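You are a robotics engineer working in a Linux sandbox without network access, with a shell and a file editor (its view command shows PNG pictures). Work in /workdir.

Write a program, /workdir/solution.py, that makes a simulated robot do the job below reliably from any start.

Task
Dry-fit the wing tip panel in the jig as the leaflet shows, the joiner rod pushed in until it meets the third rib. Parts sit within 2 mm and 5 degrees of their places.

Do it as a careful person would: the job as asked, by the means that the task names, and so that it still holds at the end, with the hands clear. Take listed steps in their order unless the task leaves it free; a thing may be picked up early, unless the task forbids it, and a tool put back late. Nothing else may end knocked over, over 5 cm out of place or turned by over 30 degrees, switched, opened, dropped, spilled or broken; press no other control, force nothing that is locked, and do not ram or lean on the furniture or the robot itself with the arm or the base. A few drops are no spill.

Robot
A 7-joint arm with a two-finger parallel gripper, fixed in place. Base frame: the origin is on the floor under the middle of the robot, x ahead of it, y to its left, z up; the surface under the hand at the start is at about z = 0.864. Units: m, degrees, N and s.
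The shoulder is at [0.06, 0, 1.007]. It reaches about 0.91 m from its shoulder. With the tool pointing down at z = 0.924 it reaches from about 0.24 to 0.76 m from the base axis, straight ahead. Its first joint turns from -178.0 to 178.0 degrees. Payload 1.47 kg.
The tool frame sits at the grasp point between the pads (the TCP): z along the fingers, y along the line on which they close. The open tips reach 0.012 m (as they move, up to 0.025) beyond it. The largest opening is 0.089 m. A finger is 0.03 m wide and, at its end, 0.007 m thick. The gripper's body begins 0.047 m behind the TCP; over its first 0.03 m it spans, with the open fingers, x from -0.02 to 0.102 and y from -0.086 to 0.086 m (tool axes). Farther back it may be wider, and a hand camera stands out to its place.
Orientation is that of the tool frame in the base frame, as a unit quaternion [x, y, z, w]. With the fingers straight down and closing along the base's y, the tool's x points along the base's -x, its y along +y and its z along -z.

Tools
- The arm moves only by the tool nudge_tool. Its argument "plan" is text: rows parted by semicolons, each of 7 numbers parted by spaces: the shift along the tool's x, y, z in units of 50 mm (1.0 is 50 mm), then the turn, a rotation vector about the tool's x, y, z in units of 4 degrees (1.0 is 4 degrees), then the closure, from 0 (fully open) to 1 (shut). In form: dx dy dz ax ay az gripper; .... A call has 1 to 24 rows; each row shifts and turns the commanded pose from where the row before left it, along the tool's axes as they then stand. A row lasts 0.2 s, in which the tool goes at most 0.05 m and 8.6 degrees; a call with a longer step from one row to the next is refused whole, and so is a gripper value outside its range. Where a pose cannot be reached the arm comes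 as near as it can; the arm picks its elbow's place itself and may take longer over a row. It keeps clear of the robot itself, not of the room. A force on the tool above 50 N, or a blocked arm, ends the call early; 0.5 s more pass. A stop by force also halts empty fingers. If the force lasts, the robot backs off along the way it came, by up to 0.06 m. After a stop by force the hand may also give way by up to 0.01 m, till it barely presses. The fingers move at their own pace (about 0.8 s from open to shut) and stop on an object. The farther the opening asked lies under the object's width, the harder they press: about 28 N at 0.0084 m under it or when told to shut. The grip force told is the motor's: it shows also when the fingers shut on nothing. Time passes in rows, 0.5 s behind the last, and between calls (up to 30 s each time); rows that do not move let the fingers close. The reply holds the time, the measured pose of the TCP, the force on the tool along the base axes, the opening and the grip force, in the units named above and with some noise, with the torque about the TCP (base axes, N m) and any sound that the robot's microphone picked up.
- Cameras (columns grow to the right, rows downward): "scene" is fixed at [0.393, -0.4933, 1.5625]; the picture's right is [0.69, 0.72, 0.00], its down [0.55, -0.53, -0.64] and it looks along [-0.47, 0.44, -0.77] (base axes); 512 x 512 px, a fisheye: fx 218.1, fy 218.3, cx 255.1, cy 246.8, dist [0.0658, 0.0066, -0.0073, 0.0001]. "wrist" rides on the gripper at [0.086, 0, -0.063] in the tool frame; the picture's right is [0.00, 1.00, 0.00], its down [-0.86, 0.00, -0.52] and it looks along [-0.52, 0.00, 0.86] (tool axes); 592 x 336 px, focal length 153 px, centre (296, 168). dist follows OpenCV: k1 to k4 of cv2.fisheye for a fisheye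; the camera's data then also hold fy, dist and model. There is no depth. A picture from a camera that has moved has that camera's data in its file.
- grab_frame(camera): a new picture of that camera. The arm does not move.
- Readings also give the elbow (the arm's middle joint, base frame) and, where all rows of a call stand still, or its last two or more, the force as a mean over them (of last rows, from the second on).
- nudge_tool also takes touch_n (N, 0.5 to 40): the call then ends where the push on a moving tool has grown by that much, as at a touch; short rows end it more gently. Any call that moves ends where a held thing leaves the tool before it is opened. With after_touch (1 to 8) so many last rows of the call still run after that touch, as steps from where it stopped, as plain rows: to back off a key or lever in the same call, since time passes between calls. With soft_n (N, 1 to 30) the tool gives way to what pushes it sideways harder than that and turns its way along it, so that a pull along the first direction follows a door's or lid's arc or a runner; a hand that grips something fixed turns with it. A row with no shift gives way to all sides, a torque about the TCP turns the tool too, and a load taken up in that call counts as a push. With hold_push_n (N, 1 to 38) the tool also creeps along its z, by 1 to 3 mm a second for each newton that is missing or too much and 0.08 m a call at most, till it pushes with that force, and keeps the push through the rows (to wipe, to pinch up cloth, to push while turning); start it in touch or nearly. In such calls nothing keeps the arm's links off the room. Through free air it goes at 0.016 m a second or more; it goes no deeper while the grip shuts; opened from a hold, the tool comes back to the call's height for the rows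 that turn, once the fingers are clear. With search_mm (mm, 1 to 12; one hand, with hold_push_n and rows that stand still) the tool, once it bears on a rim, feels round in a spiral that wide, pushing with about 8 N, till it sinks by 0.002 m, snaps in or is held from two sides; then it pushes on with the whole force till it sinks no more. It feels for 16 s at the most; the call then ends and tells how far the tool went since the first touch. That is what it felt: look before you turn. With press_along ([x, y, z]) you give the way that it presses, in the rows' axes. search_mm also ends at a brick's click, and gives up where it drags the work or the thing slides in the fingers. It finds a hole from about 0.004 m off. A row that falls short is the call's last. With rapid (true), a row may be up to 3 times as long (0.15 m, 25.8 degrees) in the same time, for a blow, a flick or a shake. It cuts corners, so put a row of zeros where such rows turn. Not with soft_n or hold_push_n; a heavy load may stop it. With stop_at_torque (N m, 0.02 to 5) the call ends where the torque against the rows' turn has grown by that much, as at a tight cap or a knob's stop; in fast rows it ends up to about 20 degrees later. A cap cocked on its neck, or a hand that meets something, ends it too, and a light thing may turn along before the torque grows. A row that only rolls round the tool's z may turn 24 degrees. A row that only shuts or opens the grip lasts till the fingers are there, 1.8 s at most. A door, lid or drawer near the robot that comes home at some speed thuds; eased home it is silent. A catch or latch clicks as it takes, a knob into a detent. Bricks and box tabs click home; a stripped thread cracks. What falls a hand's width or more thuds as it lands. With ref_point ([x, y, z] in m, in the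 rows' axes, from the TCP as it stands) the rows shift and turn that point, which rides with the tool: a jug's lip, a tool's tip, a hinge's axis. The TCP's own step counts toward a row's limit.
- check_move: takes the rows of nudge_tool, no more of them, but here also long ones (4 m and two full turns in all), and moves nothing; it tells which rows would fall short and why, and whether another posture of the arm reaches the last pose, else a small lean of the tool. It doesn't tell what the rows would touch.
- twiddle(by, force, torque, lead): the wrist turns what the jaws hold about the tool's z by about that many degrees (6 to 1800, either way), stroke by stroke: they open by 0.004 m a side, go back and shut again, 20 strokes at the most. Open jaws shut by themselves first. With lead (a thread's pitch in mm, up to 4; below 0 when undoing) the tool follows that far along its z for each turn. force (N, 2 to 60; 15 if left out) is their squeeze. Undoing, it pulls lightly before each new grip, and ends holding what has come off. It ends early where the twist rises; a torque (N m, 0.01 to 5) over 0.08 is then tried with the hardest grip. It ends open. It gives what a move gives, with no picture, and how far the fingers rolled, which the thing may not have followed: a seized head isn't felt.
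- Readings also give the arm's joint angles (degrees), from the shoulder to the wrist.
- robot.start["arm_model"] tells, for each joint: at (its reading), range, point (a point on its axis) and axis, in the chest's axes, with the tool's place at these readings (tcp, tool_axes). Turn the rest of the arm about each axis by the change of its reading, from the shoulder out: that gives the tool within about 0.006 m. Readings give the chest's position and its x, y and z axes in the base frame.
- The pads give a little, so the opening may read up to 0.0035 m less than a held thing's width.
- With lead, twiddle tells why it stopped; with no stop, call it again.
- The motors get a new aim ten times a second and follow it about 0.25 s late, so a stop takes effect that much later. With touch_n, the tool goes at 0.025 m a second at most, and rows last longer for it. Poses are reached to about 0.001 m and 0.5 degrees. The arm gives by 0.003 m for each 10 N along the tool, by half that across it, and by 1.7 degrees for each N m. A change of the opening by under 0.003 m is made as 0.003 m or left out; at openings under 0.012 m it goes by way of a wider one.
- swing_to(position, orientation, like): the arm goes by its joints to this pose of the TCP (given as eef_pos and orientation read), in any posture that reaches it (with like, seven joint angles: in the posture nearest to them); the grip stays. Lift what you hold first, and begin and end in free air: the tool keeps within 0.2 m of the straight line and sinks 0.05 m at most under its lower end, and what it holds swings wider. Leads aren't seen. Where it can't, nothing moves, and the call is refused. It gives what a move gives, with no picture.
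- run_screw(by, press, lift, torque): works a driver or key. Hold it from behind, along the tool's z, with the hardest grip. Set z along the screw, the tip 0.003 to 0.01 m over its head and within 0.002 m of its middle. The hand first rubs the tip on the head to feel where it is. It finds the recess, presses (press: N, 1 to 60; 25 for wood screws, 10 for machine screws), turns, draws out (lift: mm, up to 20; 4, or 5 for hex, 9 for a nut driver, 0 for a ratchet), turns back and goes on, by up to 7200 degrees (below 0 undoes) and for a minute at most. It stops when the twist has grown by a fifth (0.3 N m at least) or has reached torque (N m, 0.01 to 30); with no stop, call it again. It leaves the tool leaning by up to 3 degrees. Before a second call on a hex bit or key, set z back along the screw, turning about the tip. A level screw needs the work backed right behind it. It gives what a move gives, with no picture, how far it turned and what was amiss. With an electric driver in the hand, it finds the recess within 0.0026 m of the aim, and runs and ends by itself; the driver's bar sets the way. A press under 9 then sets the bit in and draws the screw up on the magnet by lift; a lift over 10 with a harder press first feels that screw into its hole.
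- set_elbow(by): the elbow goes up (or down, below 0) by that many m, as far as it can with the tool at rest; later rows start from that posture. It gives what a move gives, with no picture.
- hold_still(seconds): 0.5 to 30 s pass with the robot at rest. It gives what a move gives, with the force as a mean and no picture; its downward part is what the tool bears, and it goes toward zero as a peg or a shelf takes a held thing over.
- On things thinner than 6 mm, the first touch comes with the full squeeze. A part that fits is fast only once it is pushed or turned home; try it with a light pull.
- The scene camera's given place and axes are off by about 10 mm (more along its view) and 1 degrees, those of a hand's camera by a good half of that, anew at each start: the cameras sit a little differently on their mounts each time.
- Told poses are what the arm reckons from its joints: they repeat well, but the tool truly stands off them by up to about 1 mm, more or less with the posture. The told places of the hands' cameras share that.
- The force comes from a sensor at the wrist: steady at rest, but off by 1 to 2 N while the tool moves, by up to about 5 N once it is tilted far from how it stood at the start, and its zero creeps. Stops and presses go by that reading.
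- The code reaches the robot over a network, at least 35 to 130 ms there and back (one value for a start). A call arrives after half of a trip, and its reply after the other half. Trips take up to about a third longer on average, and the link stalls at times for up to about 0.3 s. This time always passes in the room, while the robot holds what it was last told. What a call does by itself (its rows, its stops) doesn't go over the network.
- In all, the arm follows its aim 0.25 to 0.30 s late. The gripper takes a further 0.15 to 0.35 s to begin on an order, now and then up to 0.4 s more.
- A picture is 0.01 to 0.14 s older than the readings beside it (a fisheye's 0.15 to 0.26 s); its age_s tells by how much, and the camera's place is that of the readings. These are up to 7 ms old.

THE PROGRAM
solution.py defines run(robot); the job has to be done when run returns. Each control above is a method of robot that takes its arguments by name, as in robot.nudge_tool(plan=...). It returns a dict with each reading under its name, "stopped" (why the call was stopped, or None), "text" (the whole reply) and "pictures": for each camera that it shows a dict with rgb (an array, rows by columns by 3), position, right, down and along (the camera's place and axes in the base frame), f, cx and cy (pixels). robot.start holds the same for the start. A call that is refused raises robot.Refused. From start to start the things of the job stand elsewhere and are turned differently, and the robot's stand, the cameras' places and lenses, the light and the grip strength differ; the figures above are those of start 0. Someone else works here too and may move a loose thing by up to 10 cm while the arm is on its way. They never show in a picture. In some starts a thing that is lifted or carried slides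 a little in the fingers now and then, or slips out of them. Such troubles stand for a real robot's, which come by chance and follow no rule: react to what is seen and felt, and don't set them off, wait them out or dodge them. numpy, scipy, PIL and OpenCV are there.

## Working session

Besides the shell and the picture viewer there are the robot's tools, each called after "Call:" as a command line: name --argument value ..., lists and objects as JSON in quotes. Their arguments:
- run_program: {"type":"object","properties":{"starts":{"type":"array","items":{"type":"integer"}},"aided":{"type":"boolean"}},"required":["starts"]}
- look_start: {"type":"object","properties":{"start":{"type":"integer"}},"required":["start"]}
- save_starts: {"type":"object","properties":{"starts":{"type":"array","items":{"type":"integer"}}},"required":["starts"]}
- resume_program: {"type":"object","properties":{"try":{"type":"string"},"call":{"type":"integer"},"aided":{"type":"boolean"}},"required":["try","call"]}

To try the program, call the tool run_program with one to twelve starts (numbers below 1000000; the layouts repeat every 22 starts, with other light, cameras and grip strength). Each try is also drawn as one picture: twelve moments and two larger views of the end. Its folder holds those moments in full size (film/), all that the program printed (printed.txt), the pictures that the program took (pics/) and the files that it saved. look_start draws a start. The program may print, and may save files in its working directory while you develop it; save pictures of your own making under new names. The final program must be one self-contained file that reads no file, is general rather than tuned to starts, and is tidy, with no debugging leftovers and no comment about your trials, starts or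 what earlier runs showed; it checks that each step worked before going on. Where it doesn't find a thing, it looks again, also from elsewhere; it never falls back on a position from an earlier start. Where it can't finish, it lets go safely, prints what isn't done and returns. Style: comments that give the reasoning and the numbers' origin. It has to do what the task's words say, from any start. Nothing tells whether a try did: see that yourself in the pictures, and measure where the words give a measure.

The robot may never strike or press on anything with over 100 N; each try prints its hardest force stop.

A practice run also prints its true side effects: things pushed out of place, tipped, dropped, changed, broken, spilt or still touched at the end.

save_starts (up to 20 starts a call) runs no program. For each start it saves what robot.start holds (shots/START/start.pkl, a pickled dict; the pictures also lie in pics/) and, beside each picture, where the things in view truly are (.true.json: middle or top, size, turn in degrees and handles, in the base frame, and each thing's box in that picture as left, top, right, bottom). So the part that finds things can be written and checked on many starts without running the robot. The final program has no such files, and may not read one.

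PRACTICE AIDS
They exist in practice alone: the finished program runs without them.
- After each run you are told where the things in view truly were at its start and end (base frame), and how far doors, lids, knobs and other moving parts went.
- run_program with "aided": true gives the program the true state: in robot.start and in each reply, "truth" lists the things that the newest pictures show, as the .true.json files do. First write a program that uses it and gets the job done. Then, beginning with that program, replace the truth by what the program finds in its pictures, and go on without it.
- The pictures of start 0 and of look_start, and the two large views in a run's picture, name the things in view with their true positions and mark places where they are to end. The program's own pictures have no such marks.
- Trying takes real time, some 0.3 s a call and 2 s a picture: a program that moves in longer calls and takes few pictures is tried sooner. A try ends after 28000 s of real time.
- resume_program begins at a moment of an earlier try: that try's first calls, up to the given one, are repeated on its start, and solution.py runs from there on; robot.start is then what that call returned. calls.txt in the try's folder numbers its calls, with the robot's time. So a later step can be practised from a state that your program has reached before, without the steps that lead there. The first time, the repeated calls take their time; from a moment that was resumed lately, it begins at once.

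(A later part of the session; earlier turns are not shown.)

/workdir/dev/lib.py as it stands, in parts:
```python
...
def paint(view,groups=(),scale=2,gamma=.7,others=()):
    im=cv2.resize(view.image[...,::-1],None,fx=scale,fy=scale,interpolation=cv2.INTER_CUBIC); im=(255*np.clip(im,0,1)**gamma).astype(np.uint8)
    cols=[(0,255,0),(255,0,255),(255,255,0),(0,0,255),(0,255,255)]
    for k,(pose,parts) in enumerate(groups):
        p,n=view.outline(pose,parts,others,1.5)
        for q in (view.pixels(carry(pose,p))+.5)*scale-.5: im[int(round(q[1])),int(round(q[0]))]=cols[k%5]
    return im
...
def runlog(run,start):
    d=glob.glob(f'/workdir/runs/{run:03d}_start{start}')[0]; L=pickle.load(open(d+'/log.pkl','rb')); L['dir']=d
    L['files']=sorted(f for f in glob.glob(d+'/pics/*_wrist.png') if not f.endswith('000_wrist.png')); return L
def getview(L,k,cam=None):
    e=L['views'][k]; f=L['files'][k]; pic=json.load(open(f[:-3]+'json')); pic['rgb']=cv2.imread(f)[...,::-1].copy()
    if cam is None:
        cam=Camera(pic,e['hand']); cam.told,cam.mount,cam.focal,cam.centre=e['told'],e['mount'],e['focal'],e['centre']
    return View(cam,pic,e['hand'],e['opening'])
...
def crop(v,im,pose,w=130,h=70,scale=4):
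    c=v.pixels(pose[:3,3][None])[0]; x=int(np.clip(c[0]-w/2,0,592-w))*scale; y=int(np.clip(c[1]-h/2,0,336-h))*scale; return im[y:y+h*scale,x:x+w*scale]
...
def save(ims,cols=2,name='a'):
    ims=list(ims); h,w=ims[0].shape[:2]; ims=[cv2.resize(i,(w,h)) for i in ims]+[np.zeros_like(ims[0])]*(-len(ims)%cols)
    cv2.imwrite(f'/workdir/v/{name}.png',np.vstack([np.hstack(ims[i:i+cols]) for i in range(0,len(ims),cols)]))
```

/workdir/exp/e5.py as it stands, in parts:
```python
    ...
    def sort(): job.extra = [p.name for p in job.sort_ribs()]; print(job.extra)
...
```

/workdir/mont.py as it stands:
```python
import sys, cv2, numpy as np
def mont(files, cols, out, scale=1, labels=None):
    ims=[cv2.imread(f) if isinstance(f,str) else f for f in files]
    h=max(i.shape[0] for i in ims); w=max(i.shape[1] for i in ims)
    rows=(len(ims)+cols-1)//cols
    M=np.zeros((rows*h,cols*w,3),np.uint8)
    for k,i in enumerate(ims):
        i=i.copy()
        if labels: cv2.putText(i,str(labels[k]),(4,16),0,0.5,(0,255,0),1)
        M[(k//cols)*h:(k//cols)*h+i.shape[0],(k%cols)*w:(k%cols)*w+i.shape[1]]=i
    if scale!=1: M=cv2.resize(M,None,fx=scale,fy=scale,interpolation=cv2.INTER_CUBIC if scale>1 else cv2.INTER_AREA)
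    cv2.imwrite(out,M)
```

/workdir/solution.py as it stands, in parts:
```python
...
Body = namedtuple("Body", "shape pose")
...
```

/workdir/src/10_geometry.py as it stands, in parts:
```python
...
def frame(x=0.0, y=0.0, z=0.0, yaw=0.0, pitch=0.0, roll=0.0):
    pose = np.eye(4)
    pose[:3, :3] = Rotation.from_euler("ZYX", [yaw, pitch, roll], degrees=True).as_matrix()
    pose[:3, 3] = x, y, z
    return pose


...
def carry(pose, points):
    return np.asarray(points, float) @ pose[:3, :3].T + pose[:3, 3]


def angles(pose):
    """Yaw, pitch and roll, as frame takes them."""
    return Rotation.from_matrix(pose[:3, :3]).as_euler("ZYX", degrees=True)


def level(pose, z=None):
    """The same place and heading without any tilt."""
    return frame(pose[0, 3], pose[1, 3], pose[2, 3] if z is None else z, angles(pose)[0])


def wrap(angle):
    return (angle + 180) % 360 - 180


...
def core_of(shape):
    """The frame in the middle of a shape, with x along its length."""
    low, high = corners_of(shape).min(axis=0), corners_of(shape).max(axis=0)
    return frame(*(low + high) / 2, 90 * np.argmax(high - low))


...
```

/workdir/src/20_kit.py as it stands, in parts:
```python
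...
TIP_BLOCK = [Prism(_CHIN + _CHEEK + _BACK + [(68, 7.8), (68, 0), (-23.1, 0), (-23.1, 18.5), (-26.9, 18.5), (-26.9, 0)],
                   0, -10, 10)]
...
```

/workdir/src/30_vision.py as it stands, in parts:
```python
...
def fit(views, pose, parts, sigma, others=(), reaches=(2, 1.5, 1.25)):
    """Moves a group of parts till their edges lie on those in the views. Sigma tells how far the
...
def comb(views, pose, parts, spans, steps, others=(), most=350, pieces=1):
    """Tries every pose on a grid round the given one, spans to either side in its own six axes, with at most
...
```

```bash
cd /workdir; cat > /tmp/a.py <<'E'
exec(open('/workdir/dev/lib.py').read())
ims=[]
for n,i,g in ((36,4,(-.8,-24.6,-2.8,-1.8,0,90)),(17,5,(3.6,23,-1,-1.3,0,-90)),(31,4,(-1.4,-16.3,-2,4.6,0,90))):
    L=runlog(28,n); d=L['drops'][i]; core=core_of(TIP_BLOCK); V=[getview(L,d['first']+k) for k in range(3)]
    P=level(d['pose']@core@frame(*g[:4]),d['bench']+10); lying=[Body(TIP_BLOCK,frame(roll=g[5])@inv(core))]
    P,_=comb(V,P,lying,(4,8,0,0,0,3),1); f=fit(V,P,lying,(2,2,.3,.1,.1,1)); print(f.support)
    for v in V: ims.append(crop(v,paint(v,[(f.pose,lying)],scale=4),f.pose,130,130))
save(ims,3)
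E
python3 /tmp/a.py
```

```text
0.8265895953757225
0.9555125725338491
0.7527675276752768
```

View /workdir/v/a.png

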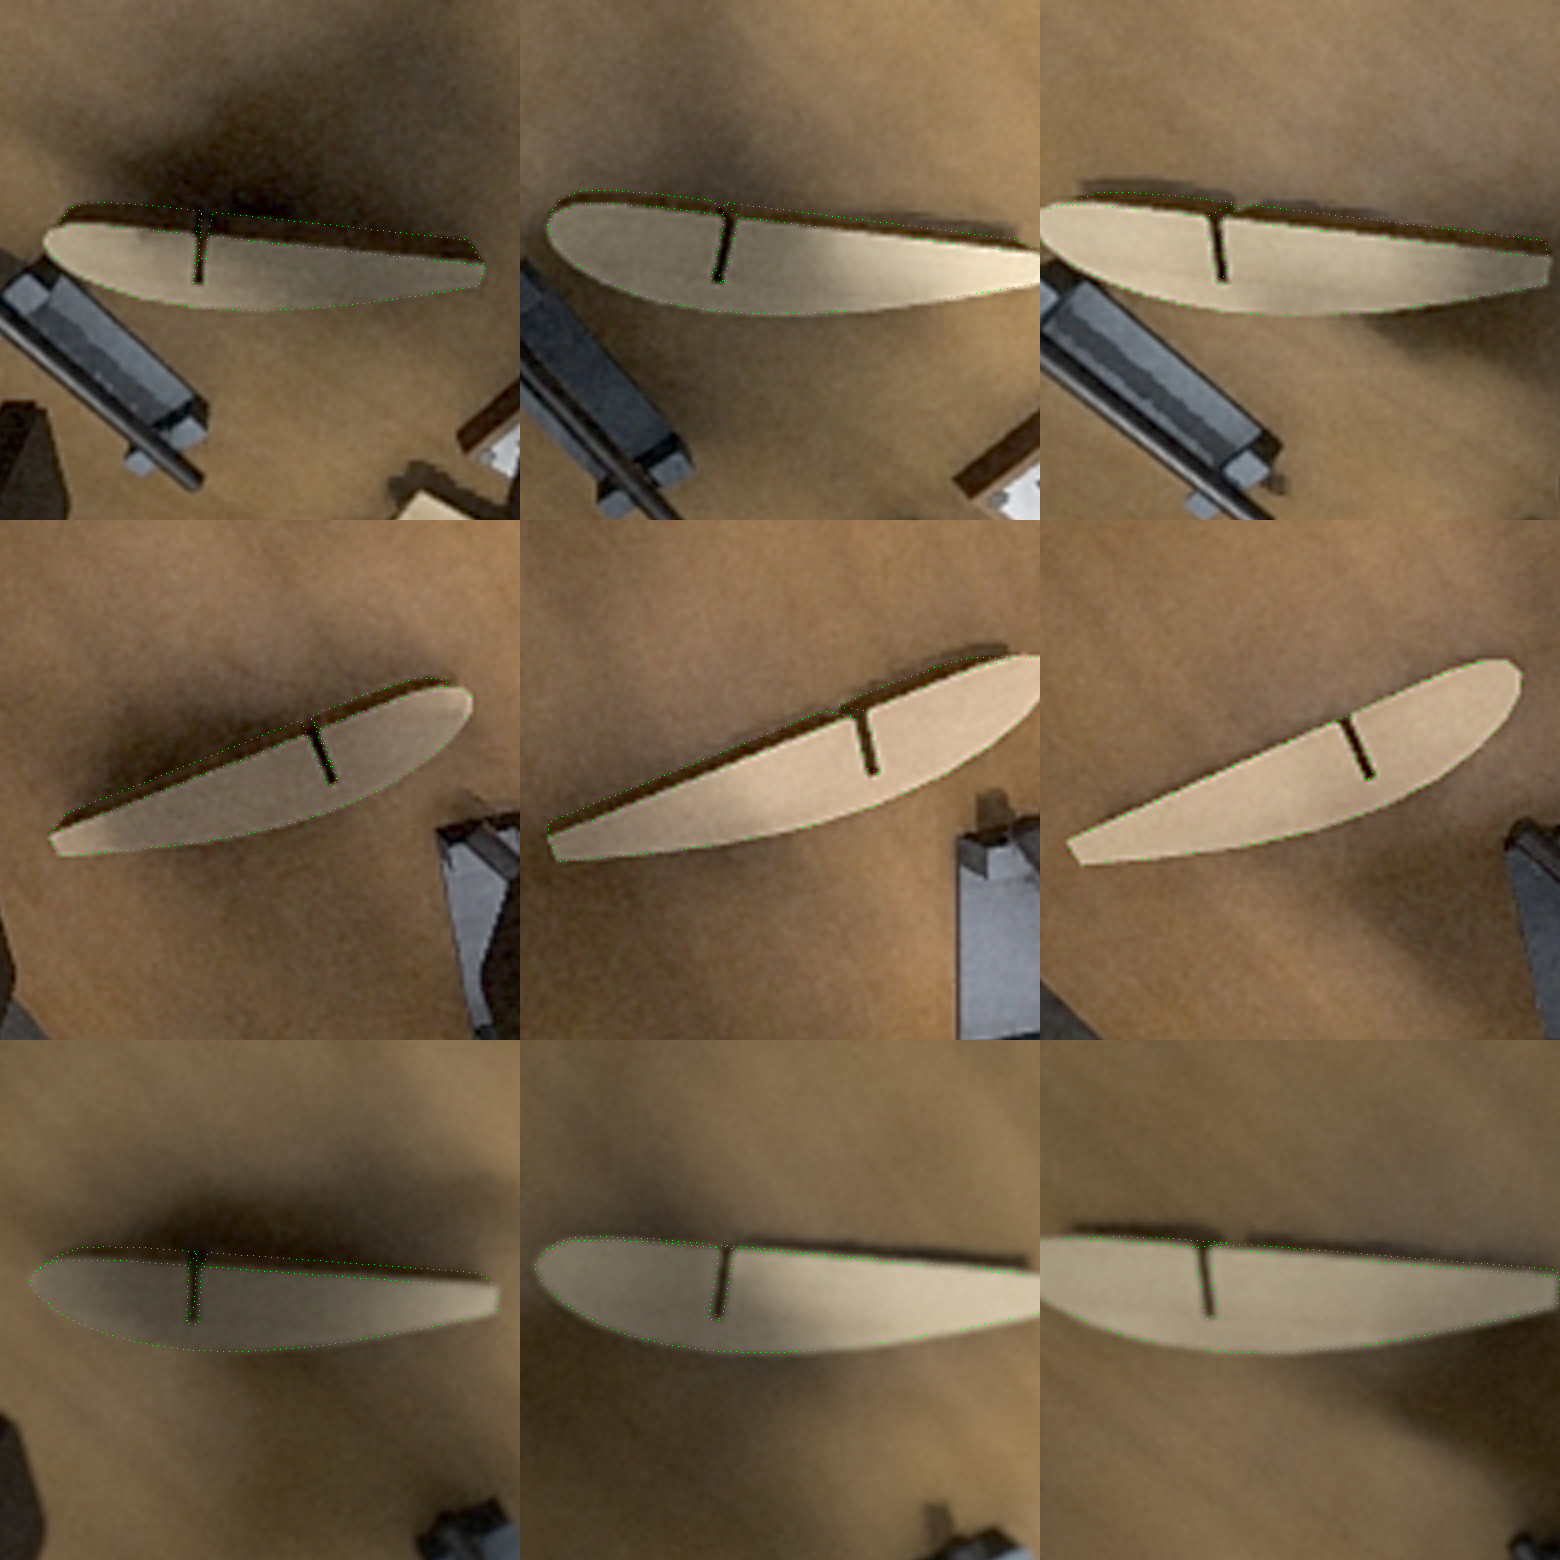

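```bash
cd /workdir; cat > /tmp/a.py <<'E'
import glob,re,collections,numpy as np
np.set_printoptions(precision=2,suppress=True,linewidth=200)
D=collections.defaultdict(lambda:collections.defaultdict(list))
for f in glob.glob('runs/027_*/notes.txt'):
    name=None
    for l in open(f):
        m=re.match(r'(\S.*) stand \[(.*)\] (\S+)',l)
        if m: name=re.sub(r' \d.*','',m.group(1)); D[name]['stand'].append(float(m.group(3)))
        m=re.match(r'   part \[(.*)\] (\S+)',l)
        if m: D[name]['part'].append(float(m.group(2)))
        m=re.match(r'   in hand \[(.*?)\] (\S+)',l)
        if m: D[name]['hand'].append(float(m.group(2)))
for n,d in D.items():
    print(n)
    for k,v in d.items(): print('   ',k,len(v),np.sort(v)[:10],np.median(v))
E
python3 /tmp/a.py; grep -c "GAVE UP" runs/027*/notes.txt; grep -h heights runs/027*/notes.txt | awk '{print}' | sort | uniq -c | sort -k3 | awk 'NR<6'; cat runs/027_start44/notes.txt | tail -62 | cut -c1-170
```

```text
main spar
    stand 11 [0.75 0.77 0.77 0.78 0.78 0.78 0.79 0.8  0.81 0.82] 0.78
    part 11 [0.85 0.96 0.97 0.97 0.97 0.97 0.98 0.98 0.99 0.99] 0.97
    hand 11 [0.85 0.86 0.88 0.91 0.92 0.92 0.93 0.95 0.95 0.96] 0.92
trailing edge
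    stand 11 [0.76 0.79 0.79 0.84 0.84 0.84 0.85 0.87 0.88 0.88] 0.84
    part 11 [0.97 0.97 0.97 0.98 0.98 0.98 0.98 0.98 0.98 0.98] 0.98
    hand 11 [0.83 0.83 0.91 0.94 0.94 0.94 0.95 0.96 0.97 0.98] 0.94
rib
    stand 79 [0.64 0.64 0.65 0.68 0.69 0.69 0.69 0.71 0.71 0.71] 0.83
    part 79 [0.14 0.14 0.15 0.15 0.16 0.26 0.27 0.3  0.46 0.5 ] 0.84
    hand 57 [0.49 0.58 0.63 0.67 0.67 0.73 0.77 0.78 0.78 0.8 ] 0.91
tip block
    stand 12 [0.83 0.86 0.87 0.98 0.99 0.99 0.99 0.99 1.   1.  ] 0.99
    part 12 [0.84 0.87 0.9  0.98 0.99 0.99 1.   1.   1.   1.  ] 0.995
    hand 7 [0.72 0.77 0.95 0.97 0.97 0.99 0.99] 0.97
leading edge dowel
    stand 7 [0.65 0.71 0.72 0.74 0.74 0.76 0.79] 0.74
    part 7 [0.61 0.62 0.73 0.75 0.75 0.77 0.8 ] 0.75
    hand 7 [0.72 0.72 0.72 0.72 0.77 0.79 0.83] 0.72
top spar
    stand 7 [0.82 0.85 0.86 0.86 0.87 0.9  0.94] 0.86
    part 7 [1. 1. 1. 1. 1. 1. 1.] 1.0
    hand 7 [0.97 0.98 0.98 0.99 0.99 0.99 1.  ] 0.99
joiner rod
    stand 7 [0.76 0.77 0.78 0.79 0.81 0.83 0.83] 0.79
    part 7 [0.9  0.91 0.94 0.96 0.96 0.97 0.99] 0.96
runs/027_start15/notes.txt:0
runs/027_start16/notes.txt:0
runs/027_start17/notes.txt:0
runs/027_start18/notes.txt:0
runs/027_start19/notes.txt:0
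runs/027_start21/notes.txt:0
runs/027_start23/notes.txt:0
runs/027_start24/notes.txt:0
runs/027_start25/notes.txt:0
runs/027_start28/notes.txt:0
runs/027_start30/notes.txt:0
runs/027_start44/notes.txt:0
      1    heights [ 0.2 -0. ]
      1    heights [ 0.3 -0.2]
      1    heights [ 7.8 -0.9 -1.1 -0.9 -1.1 -1.2 -0.1 -0.7 -0.  -0. ]
      1    heights [ 8.2 -0.9 -1.2 -1.1 -1.  -1.1  0.2 -0.8 -0.4 -0.4]
      1    heights [ 8.6 -0.9 -1.4 -1.1 -1.  -0.8 -0.2 -0.7 -0.1 -0.2]
   press (145, -28, 26.9)
    down True -0.9 [ 0.17  0.13 -0.92 -0.05 -0.02  0.07] [ 0.14 -0.42  0.2 ]
   press (145, 45, 11.7)
    down True -0.8 [ 0.33 -0.25 -0.82 -0.05 -0.02  0.07] [ 0.21 -0.07 -0.2 ]
   heights [-0.9 -0.8]
KEEP block t 522.2
leading edge dowel stand [ 0.1  -0.19 -0.11  0.11 -0.05  0.04] 0.74
   part [-0.08 -0.2  -0.42 -0.28  0.26 -0.01] 0.61
   grip 5.6 [-0.1 -0.3 -0.7] [-0.07 -0.3  -0.3  -0.15  0.19 -0.07] on part [-39.5    1.04  -4.89 180.     0.   -12.  ]
   in hand [ 0.07  0.22 -0.31 -0.01  0.23 -0.29] 0.77 5.6 jig [-0.17 -0.04  0.01 -0.18 -0.06  0.04]
    down True -0.9 [ 0.29 -0.17 -0.93 -0.05 -0.22 -0.1 ] [ 0.28 -0.57  0.6 ]
   press (-100, -78, 15.6)
    down True -0.6 [ 0.2   0.62 -0.62 -0.01 -0.12  0.06] [0.21 0.07 0.2 ]
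   press (100, -78, 15.6)
    down True -0.6 [ 0.1   0.06 -0.62  0.05  0.04 -0.03] [ 0.14 -0.28 -0.2 ]
   heights [-0.6 -0.6]
KEEP nose t 561.0
top spar stand [-0.   -0.24  0.1  -0.25 -0.14 -0.08] 0.9
   part [0.21 0.   0.03 0.01 0.07 0.  ] 1.0
   grip 6.5 [-0.1  0.1 -0.1] [-0.11 -0.43  0.09  0.22  0.26  0.01] on part [-39.5  -0.   -1.  180.    0.    0. ]
   in hand [ 0.04 -0.14  0.23  0.01 -0.11 -0.12] 0.99 6.5 jig [-0.36 -0.18 -0.06 -0.12 -0.05  0.02]
    down True 0.2 [-0.25 -0.07  0.24  0.08  0.16 -0.16] [0.56 0.28 0.  ]
   press (-100, -40, 26.6)
    down True -0.1 [-0.45  0.66 -0.12 -0.17 -0.04 -0.14] [ 0.28 -0.14 -0.1 ]
   press (100, -40, 26.6)
    down True -0.1 [ 0.84  0.52 -0.12 -0.12 -0.14 -0.15] [0.28 0.14 0.  ]
   heights [-0.1 -0.1]
KEEP cap t 597.5
joiner rod stand [ 0.72 -0.46  0.07 -0.2  -0.1  -0.48] 0.76
   part [ 0.12  0.14 -0.34 -0.1  -0.02  0.  ] 0.9
   grip 10.0 [0.3 0.  0.2] [ 0.04  0.63  0.43 -0.1  -0.02 -0.11] on part [-63.   0.  -5.  -0.   0.   0.]
    plan True [-136.27  -11.15    2.73   -0.02    0.02    0.  ] [ 0.07 -0.21  0.  ]
    peck 0.0 0.0 False [-11.28  12.96] [  6.75 -12.1   12.46  -0.02   0.13  -0.04] [ 0.28 -0.14 -0.4 ]
    eased True [-119.51  -11.74   12.2    -0.02    0.02    0.  ] [ 0.35 -0.49  0.  ]
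    eased True [-79.42 -11.13  11.9   -0.02   0.02   0.  ] [ 0.28 -0.56 -0.4 ]
    peck 0.0 0.0 False [-11.07  11.76] [  6.81 -11.97  11.46  -0.02   0.13  -0.04] [ 0.5  -0.21 -0.1 ]
    eased True [-69.87 -11.88  11.5   -0.02   0.02   0.  ] [-0.07 -0.21  0.1 ]
    fed [-51.94 -11.57  11.86  -0.02   0.13  -0.04] [ 0.28 -0.71 -0.7 ]
    pushed [-154.89    4.16   -5.27    0.13    0.26    0.02]
KEEP rod t 657.4
   press (-100, 75, 3.7)
    down True -1.0 [-0.73 -0.68 -1.02 -0.11  0.08  0.13] [ 0.36 -1.91  0.2 ]
   press (100, 75, 3.7)
    down True -0.9 [ 0.14 -0.15 -0.92  0.01  0.13  0.09] [ 0.07 -0.64  0.1 ]
   press (-125, 45, 11.7)
    down True -1.2 [-0.35 -0.04 -1.22  0.01  0.13  0.09] [ 0.43 -0.56  0.2 ]
   press (-125, -28, 26.9)
    down True -1.1 [ 0.28  0.26 -1.12 -0.    0.13  0.13] [ 0.5  -0.35  0.3 ]
   press (-75, 45, 11.7)
    down True -1.1 [-0.57  0.37 -1.12 -0.    0.13  0.13] [ 0.21 -0.64 -0.1 ]
   press (-75, -28, 26.9)
    down True -1.0 [ 0.26  0.62 -1.02  0.01  0.13  0.09] [ 0.64 -0.21  0.  ]
   press (-100, -78, 15.6)
    down True 0.1 [ 0.36  0.48  0.08  0.    0.14 -0.01] [ 0.43 -0.28  0.5 ]
   press (100, -78, 15.6)
    down True -0.6 [-0.29  0.53 -0.62 -0.    0.13  0.13] [ 0.35 -0.35  0.  ]
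   press (-100, -40, 26.6)
    down True -0.2 [-0.02  0.95 -0.22  0.01  0.13  0.09] [ 0.14 -0.28 -0.1 ]
   press (100, -40, 26.6)
    down True -0.0 [ 0.38 -0.2  -0.02 -0.    0.13  0.13] [ 0.5  -0.49  0.4 ]
   heights [-1.  -0.9 -1.2 -1.1 -1.1 -1.   0.1 -0.6 -0.2 -0. ]
KEEP final t 746.5
```

```bash
cd /workdir; grep -B1 -A2 -E "part \[.*\] 0\.[2-5]" runs/027_*/notes.txt | cut -c1-150; cat > /tmp/a.py <<'E'
exec(open('/workdir/dev/lib.py').read())
for n in (15,16,17,18,19,21,23,24,25,28,30,44):
    L=runlog(27,n)
    if 'jig' not in L: continue
    T={}
    for c in L['calls'][:60]:
        for t in c['truth'] or []: T.setdefault(t['name'],t)
    print(n,*[(k[:6],carry(inv(L['jig']),1000*np.array(t['centre'])).round(0)[:2],round(wrap(t.get('yaw',0)-angles(L['jig'])[0]))) for k,t in T.items() if any(w in k for w in('holder','carton','leaflet'))])
E
python3 /tmp/a.py
```

```text
runs/027_start16/notes.txt-rib 3 of the holder stand [ 0.48  0.11 -0.5  -0.08  0.38  0.07] 0.64
runs/027_start16/notes.txt:   part [-0.97  2.46 -0.13 -0.82 -0.02  0.15] 0.26
runs/027_start16/notes.txt-Traceback (most recent call last):
runs/027_start16/notes.txt-  File "solution.py", line 1147, in run
--
runs/027_start17/notes.txt-rib 1 of the holder stand [ 0.16  1.07  0.66 -0.   -0.04  0.32] 0.68
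runs/027_start17/notes.txt:   part [ 4.09 -0.21  0.01 -0.73 -0.08  0.02] 0.27
runs/027_start17/notes.txt-rib 1 of the holder stand [ 1.69 -1.41  1.04 -0.02 -0.02  0.32] 0.65
runs/027_start17/notes.txt:   part [ 4.03  1.04  0.07 -0.52 -0.05 -0.07] 0.3
runs/027_start17/notes.txt-Traceback (most recent call last):
runs/027_start17/notes.txt-  File "solution.py", line 1147, in run
--
runs/027_start28/notes.txt-rib 2 of the holder stand [-0.45  0.91  0.19  0.07  0.05  0.25] 0.81
runs/027_start28/notes.txt:   part [-0.1  -0.15  0.12 -0.05 -0.13 -0.07] 0.52
runs/027_start28/notes.txt-['rib 2 of the holder', 'rib 5 of the holder', 'rib 1 of the holder', 'rib 3 of the holder', 'rib 4 of the holder', 'rib 6 
runs/027_start28/notes.txt-KEEP sort t 144.0
runs/027_start28/notes.txt-rib 2 of the holder stand [ 0.23 -0.14  0.17 -0.02  0.02  0.19] 0.8
runs/027_start28/notes.txt:   part [ 0.01 -0.13  0.11  0.03 -0.01 -0.12] 0.46
runs/027_start28/notes.txt-   grip 2.9 [-0.1 -0.2  0.3] [ 0.    0.43 -0.11  0.01 -0.06 -0.04] on part [  0.   0.   6.  90. -10.   0.]
runs/027_start28/notes.txt-   in hand [ 0.21 -0.46  0.27 -0.19 -0.19  0.35] 0.8 2.9 jig [-0.1   0.14 -0.04  0.04 -0.02  0.04]
--
runs/027_start28/notes.txt-rib 5 of the holder stand [-0.02 -0.1   0.17  0.04 -0.07  0.23] 0.78
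runs/027_start28/notes.txt:   part [-3.38 -0.68  0.03 -0.16  0.16  0.  ] 0.5
runs/027_start28/notes.txt-   grip 2.9 [-0.3 -0.1  0.5] [-0.02  0.18 -0.15  0.15  0.04  0.03] on part [ -0.  -0.   6.  90. -10.   0.]
runs/027_start28/notes.txt-   in hand [ 0.77 -0.01  0.15 -0.01 -0.16  0.21] 0.88 2.9 jig [-0.24  0.1  -0.08  0.03 -0.01  0.01]
16 ('wing p', array([ 60., 233.]), 0) ('rib ho', array([ 278., -115.]), -3) ('waxed ', array([210., 180.]), -6)
17 ('wing p', array([ 62., 233.]), 0) ('rib ho', array([281.,  32.]), 1) ('waxed ', array([211., 179.]), -6)
18 ('wing p', array([ 65., 235.]), 1) ('waxed ', array([210., 181.]), -6) ('rib ho', array([322.,  12.]), 13)
19 ('rib ho', array([317., -38.]), -19) ('wing p', array([ 60., 233.]), 0) ('waxed ', array([210., 180.]), -6)
21 ('wing p', array([ 57., 237.]), -1) ('waxed ', array([209., 181.]), -6) ('rib ho', array([328., -77.]), -14)
23 ('wing p', array([ 51., 231.]), -1) ('waxed ', array([210., 180.]), -6) ('rib ho', array([337., -32.]), 15)
24 ('wing p', array([ 68., 242.]), 0) ('rib ho', array([294., -25.]), 9) ('waxed ', array([209., 182.]), -6)
25 ('wing p', array([ 60., 234.]), 0) ('rib ho', array([334., -91.]), 18) ('waxed ', array([210., 180.]), -6)
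28 ('rib ho', array([ 288., -132.]), -3) ('wing p', array([ 61., 234.]), 0) ('waxed ', array([210., 180.]), -6)
30 ('wing p', array([ 59., 234.]), 0) ('waxed ', array([209., 180.]), -6) ('rib ho', array([ 285., -140.]), -11)
44 ('rib ho', array([ 308., -108.]), -27) ('wing p', array([ 58., 234.]), 0) ('waxed ', array([209., 181.]), -6)
```

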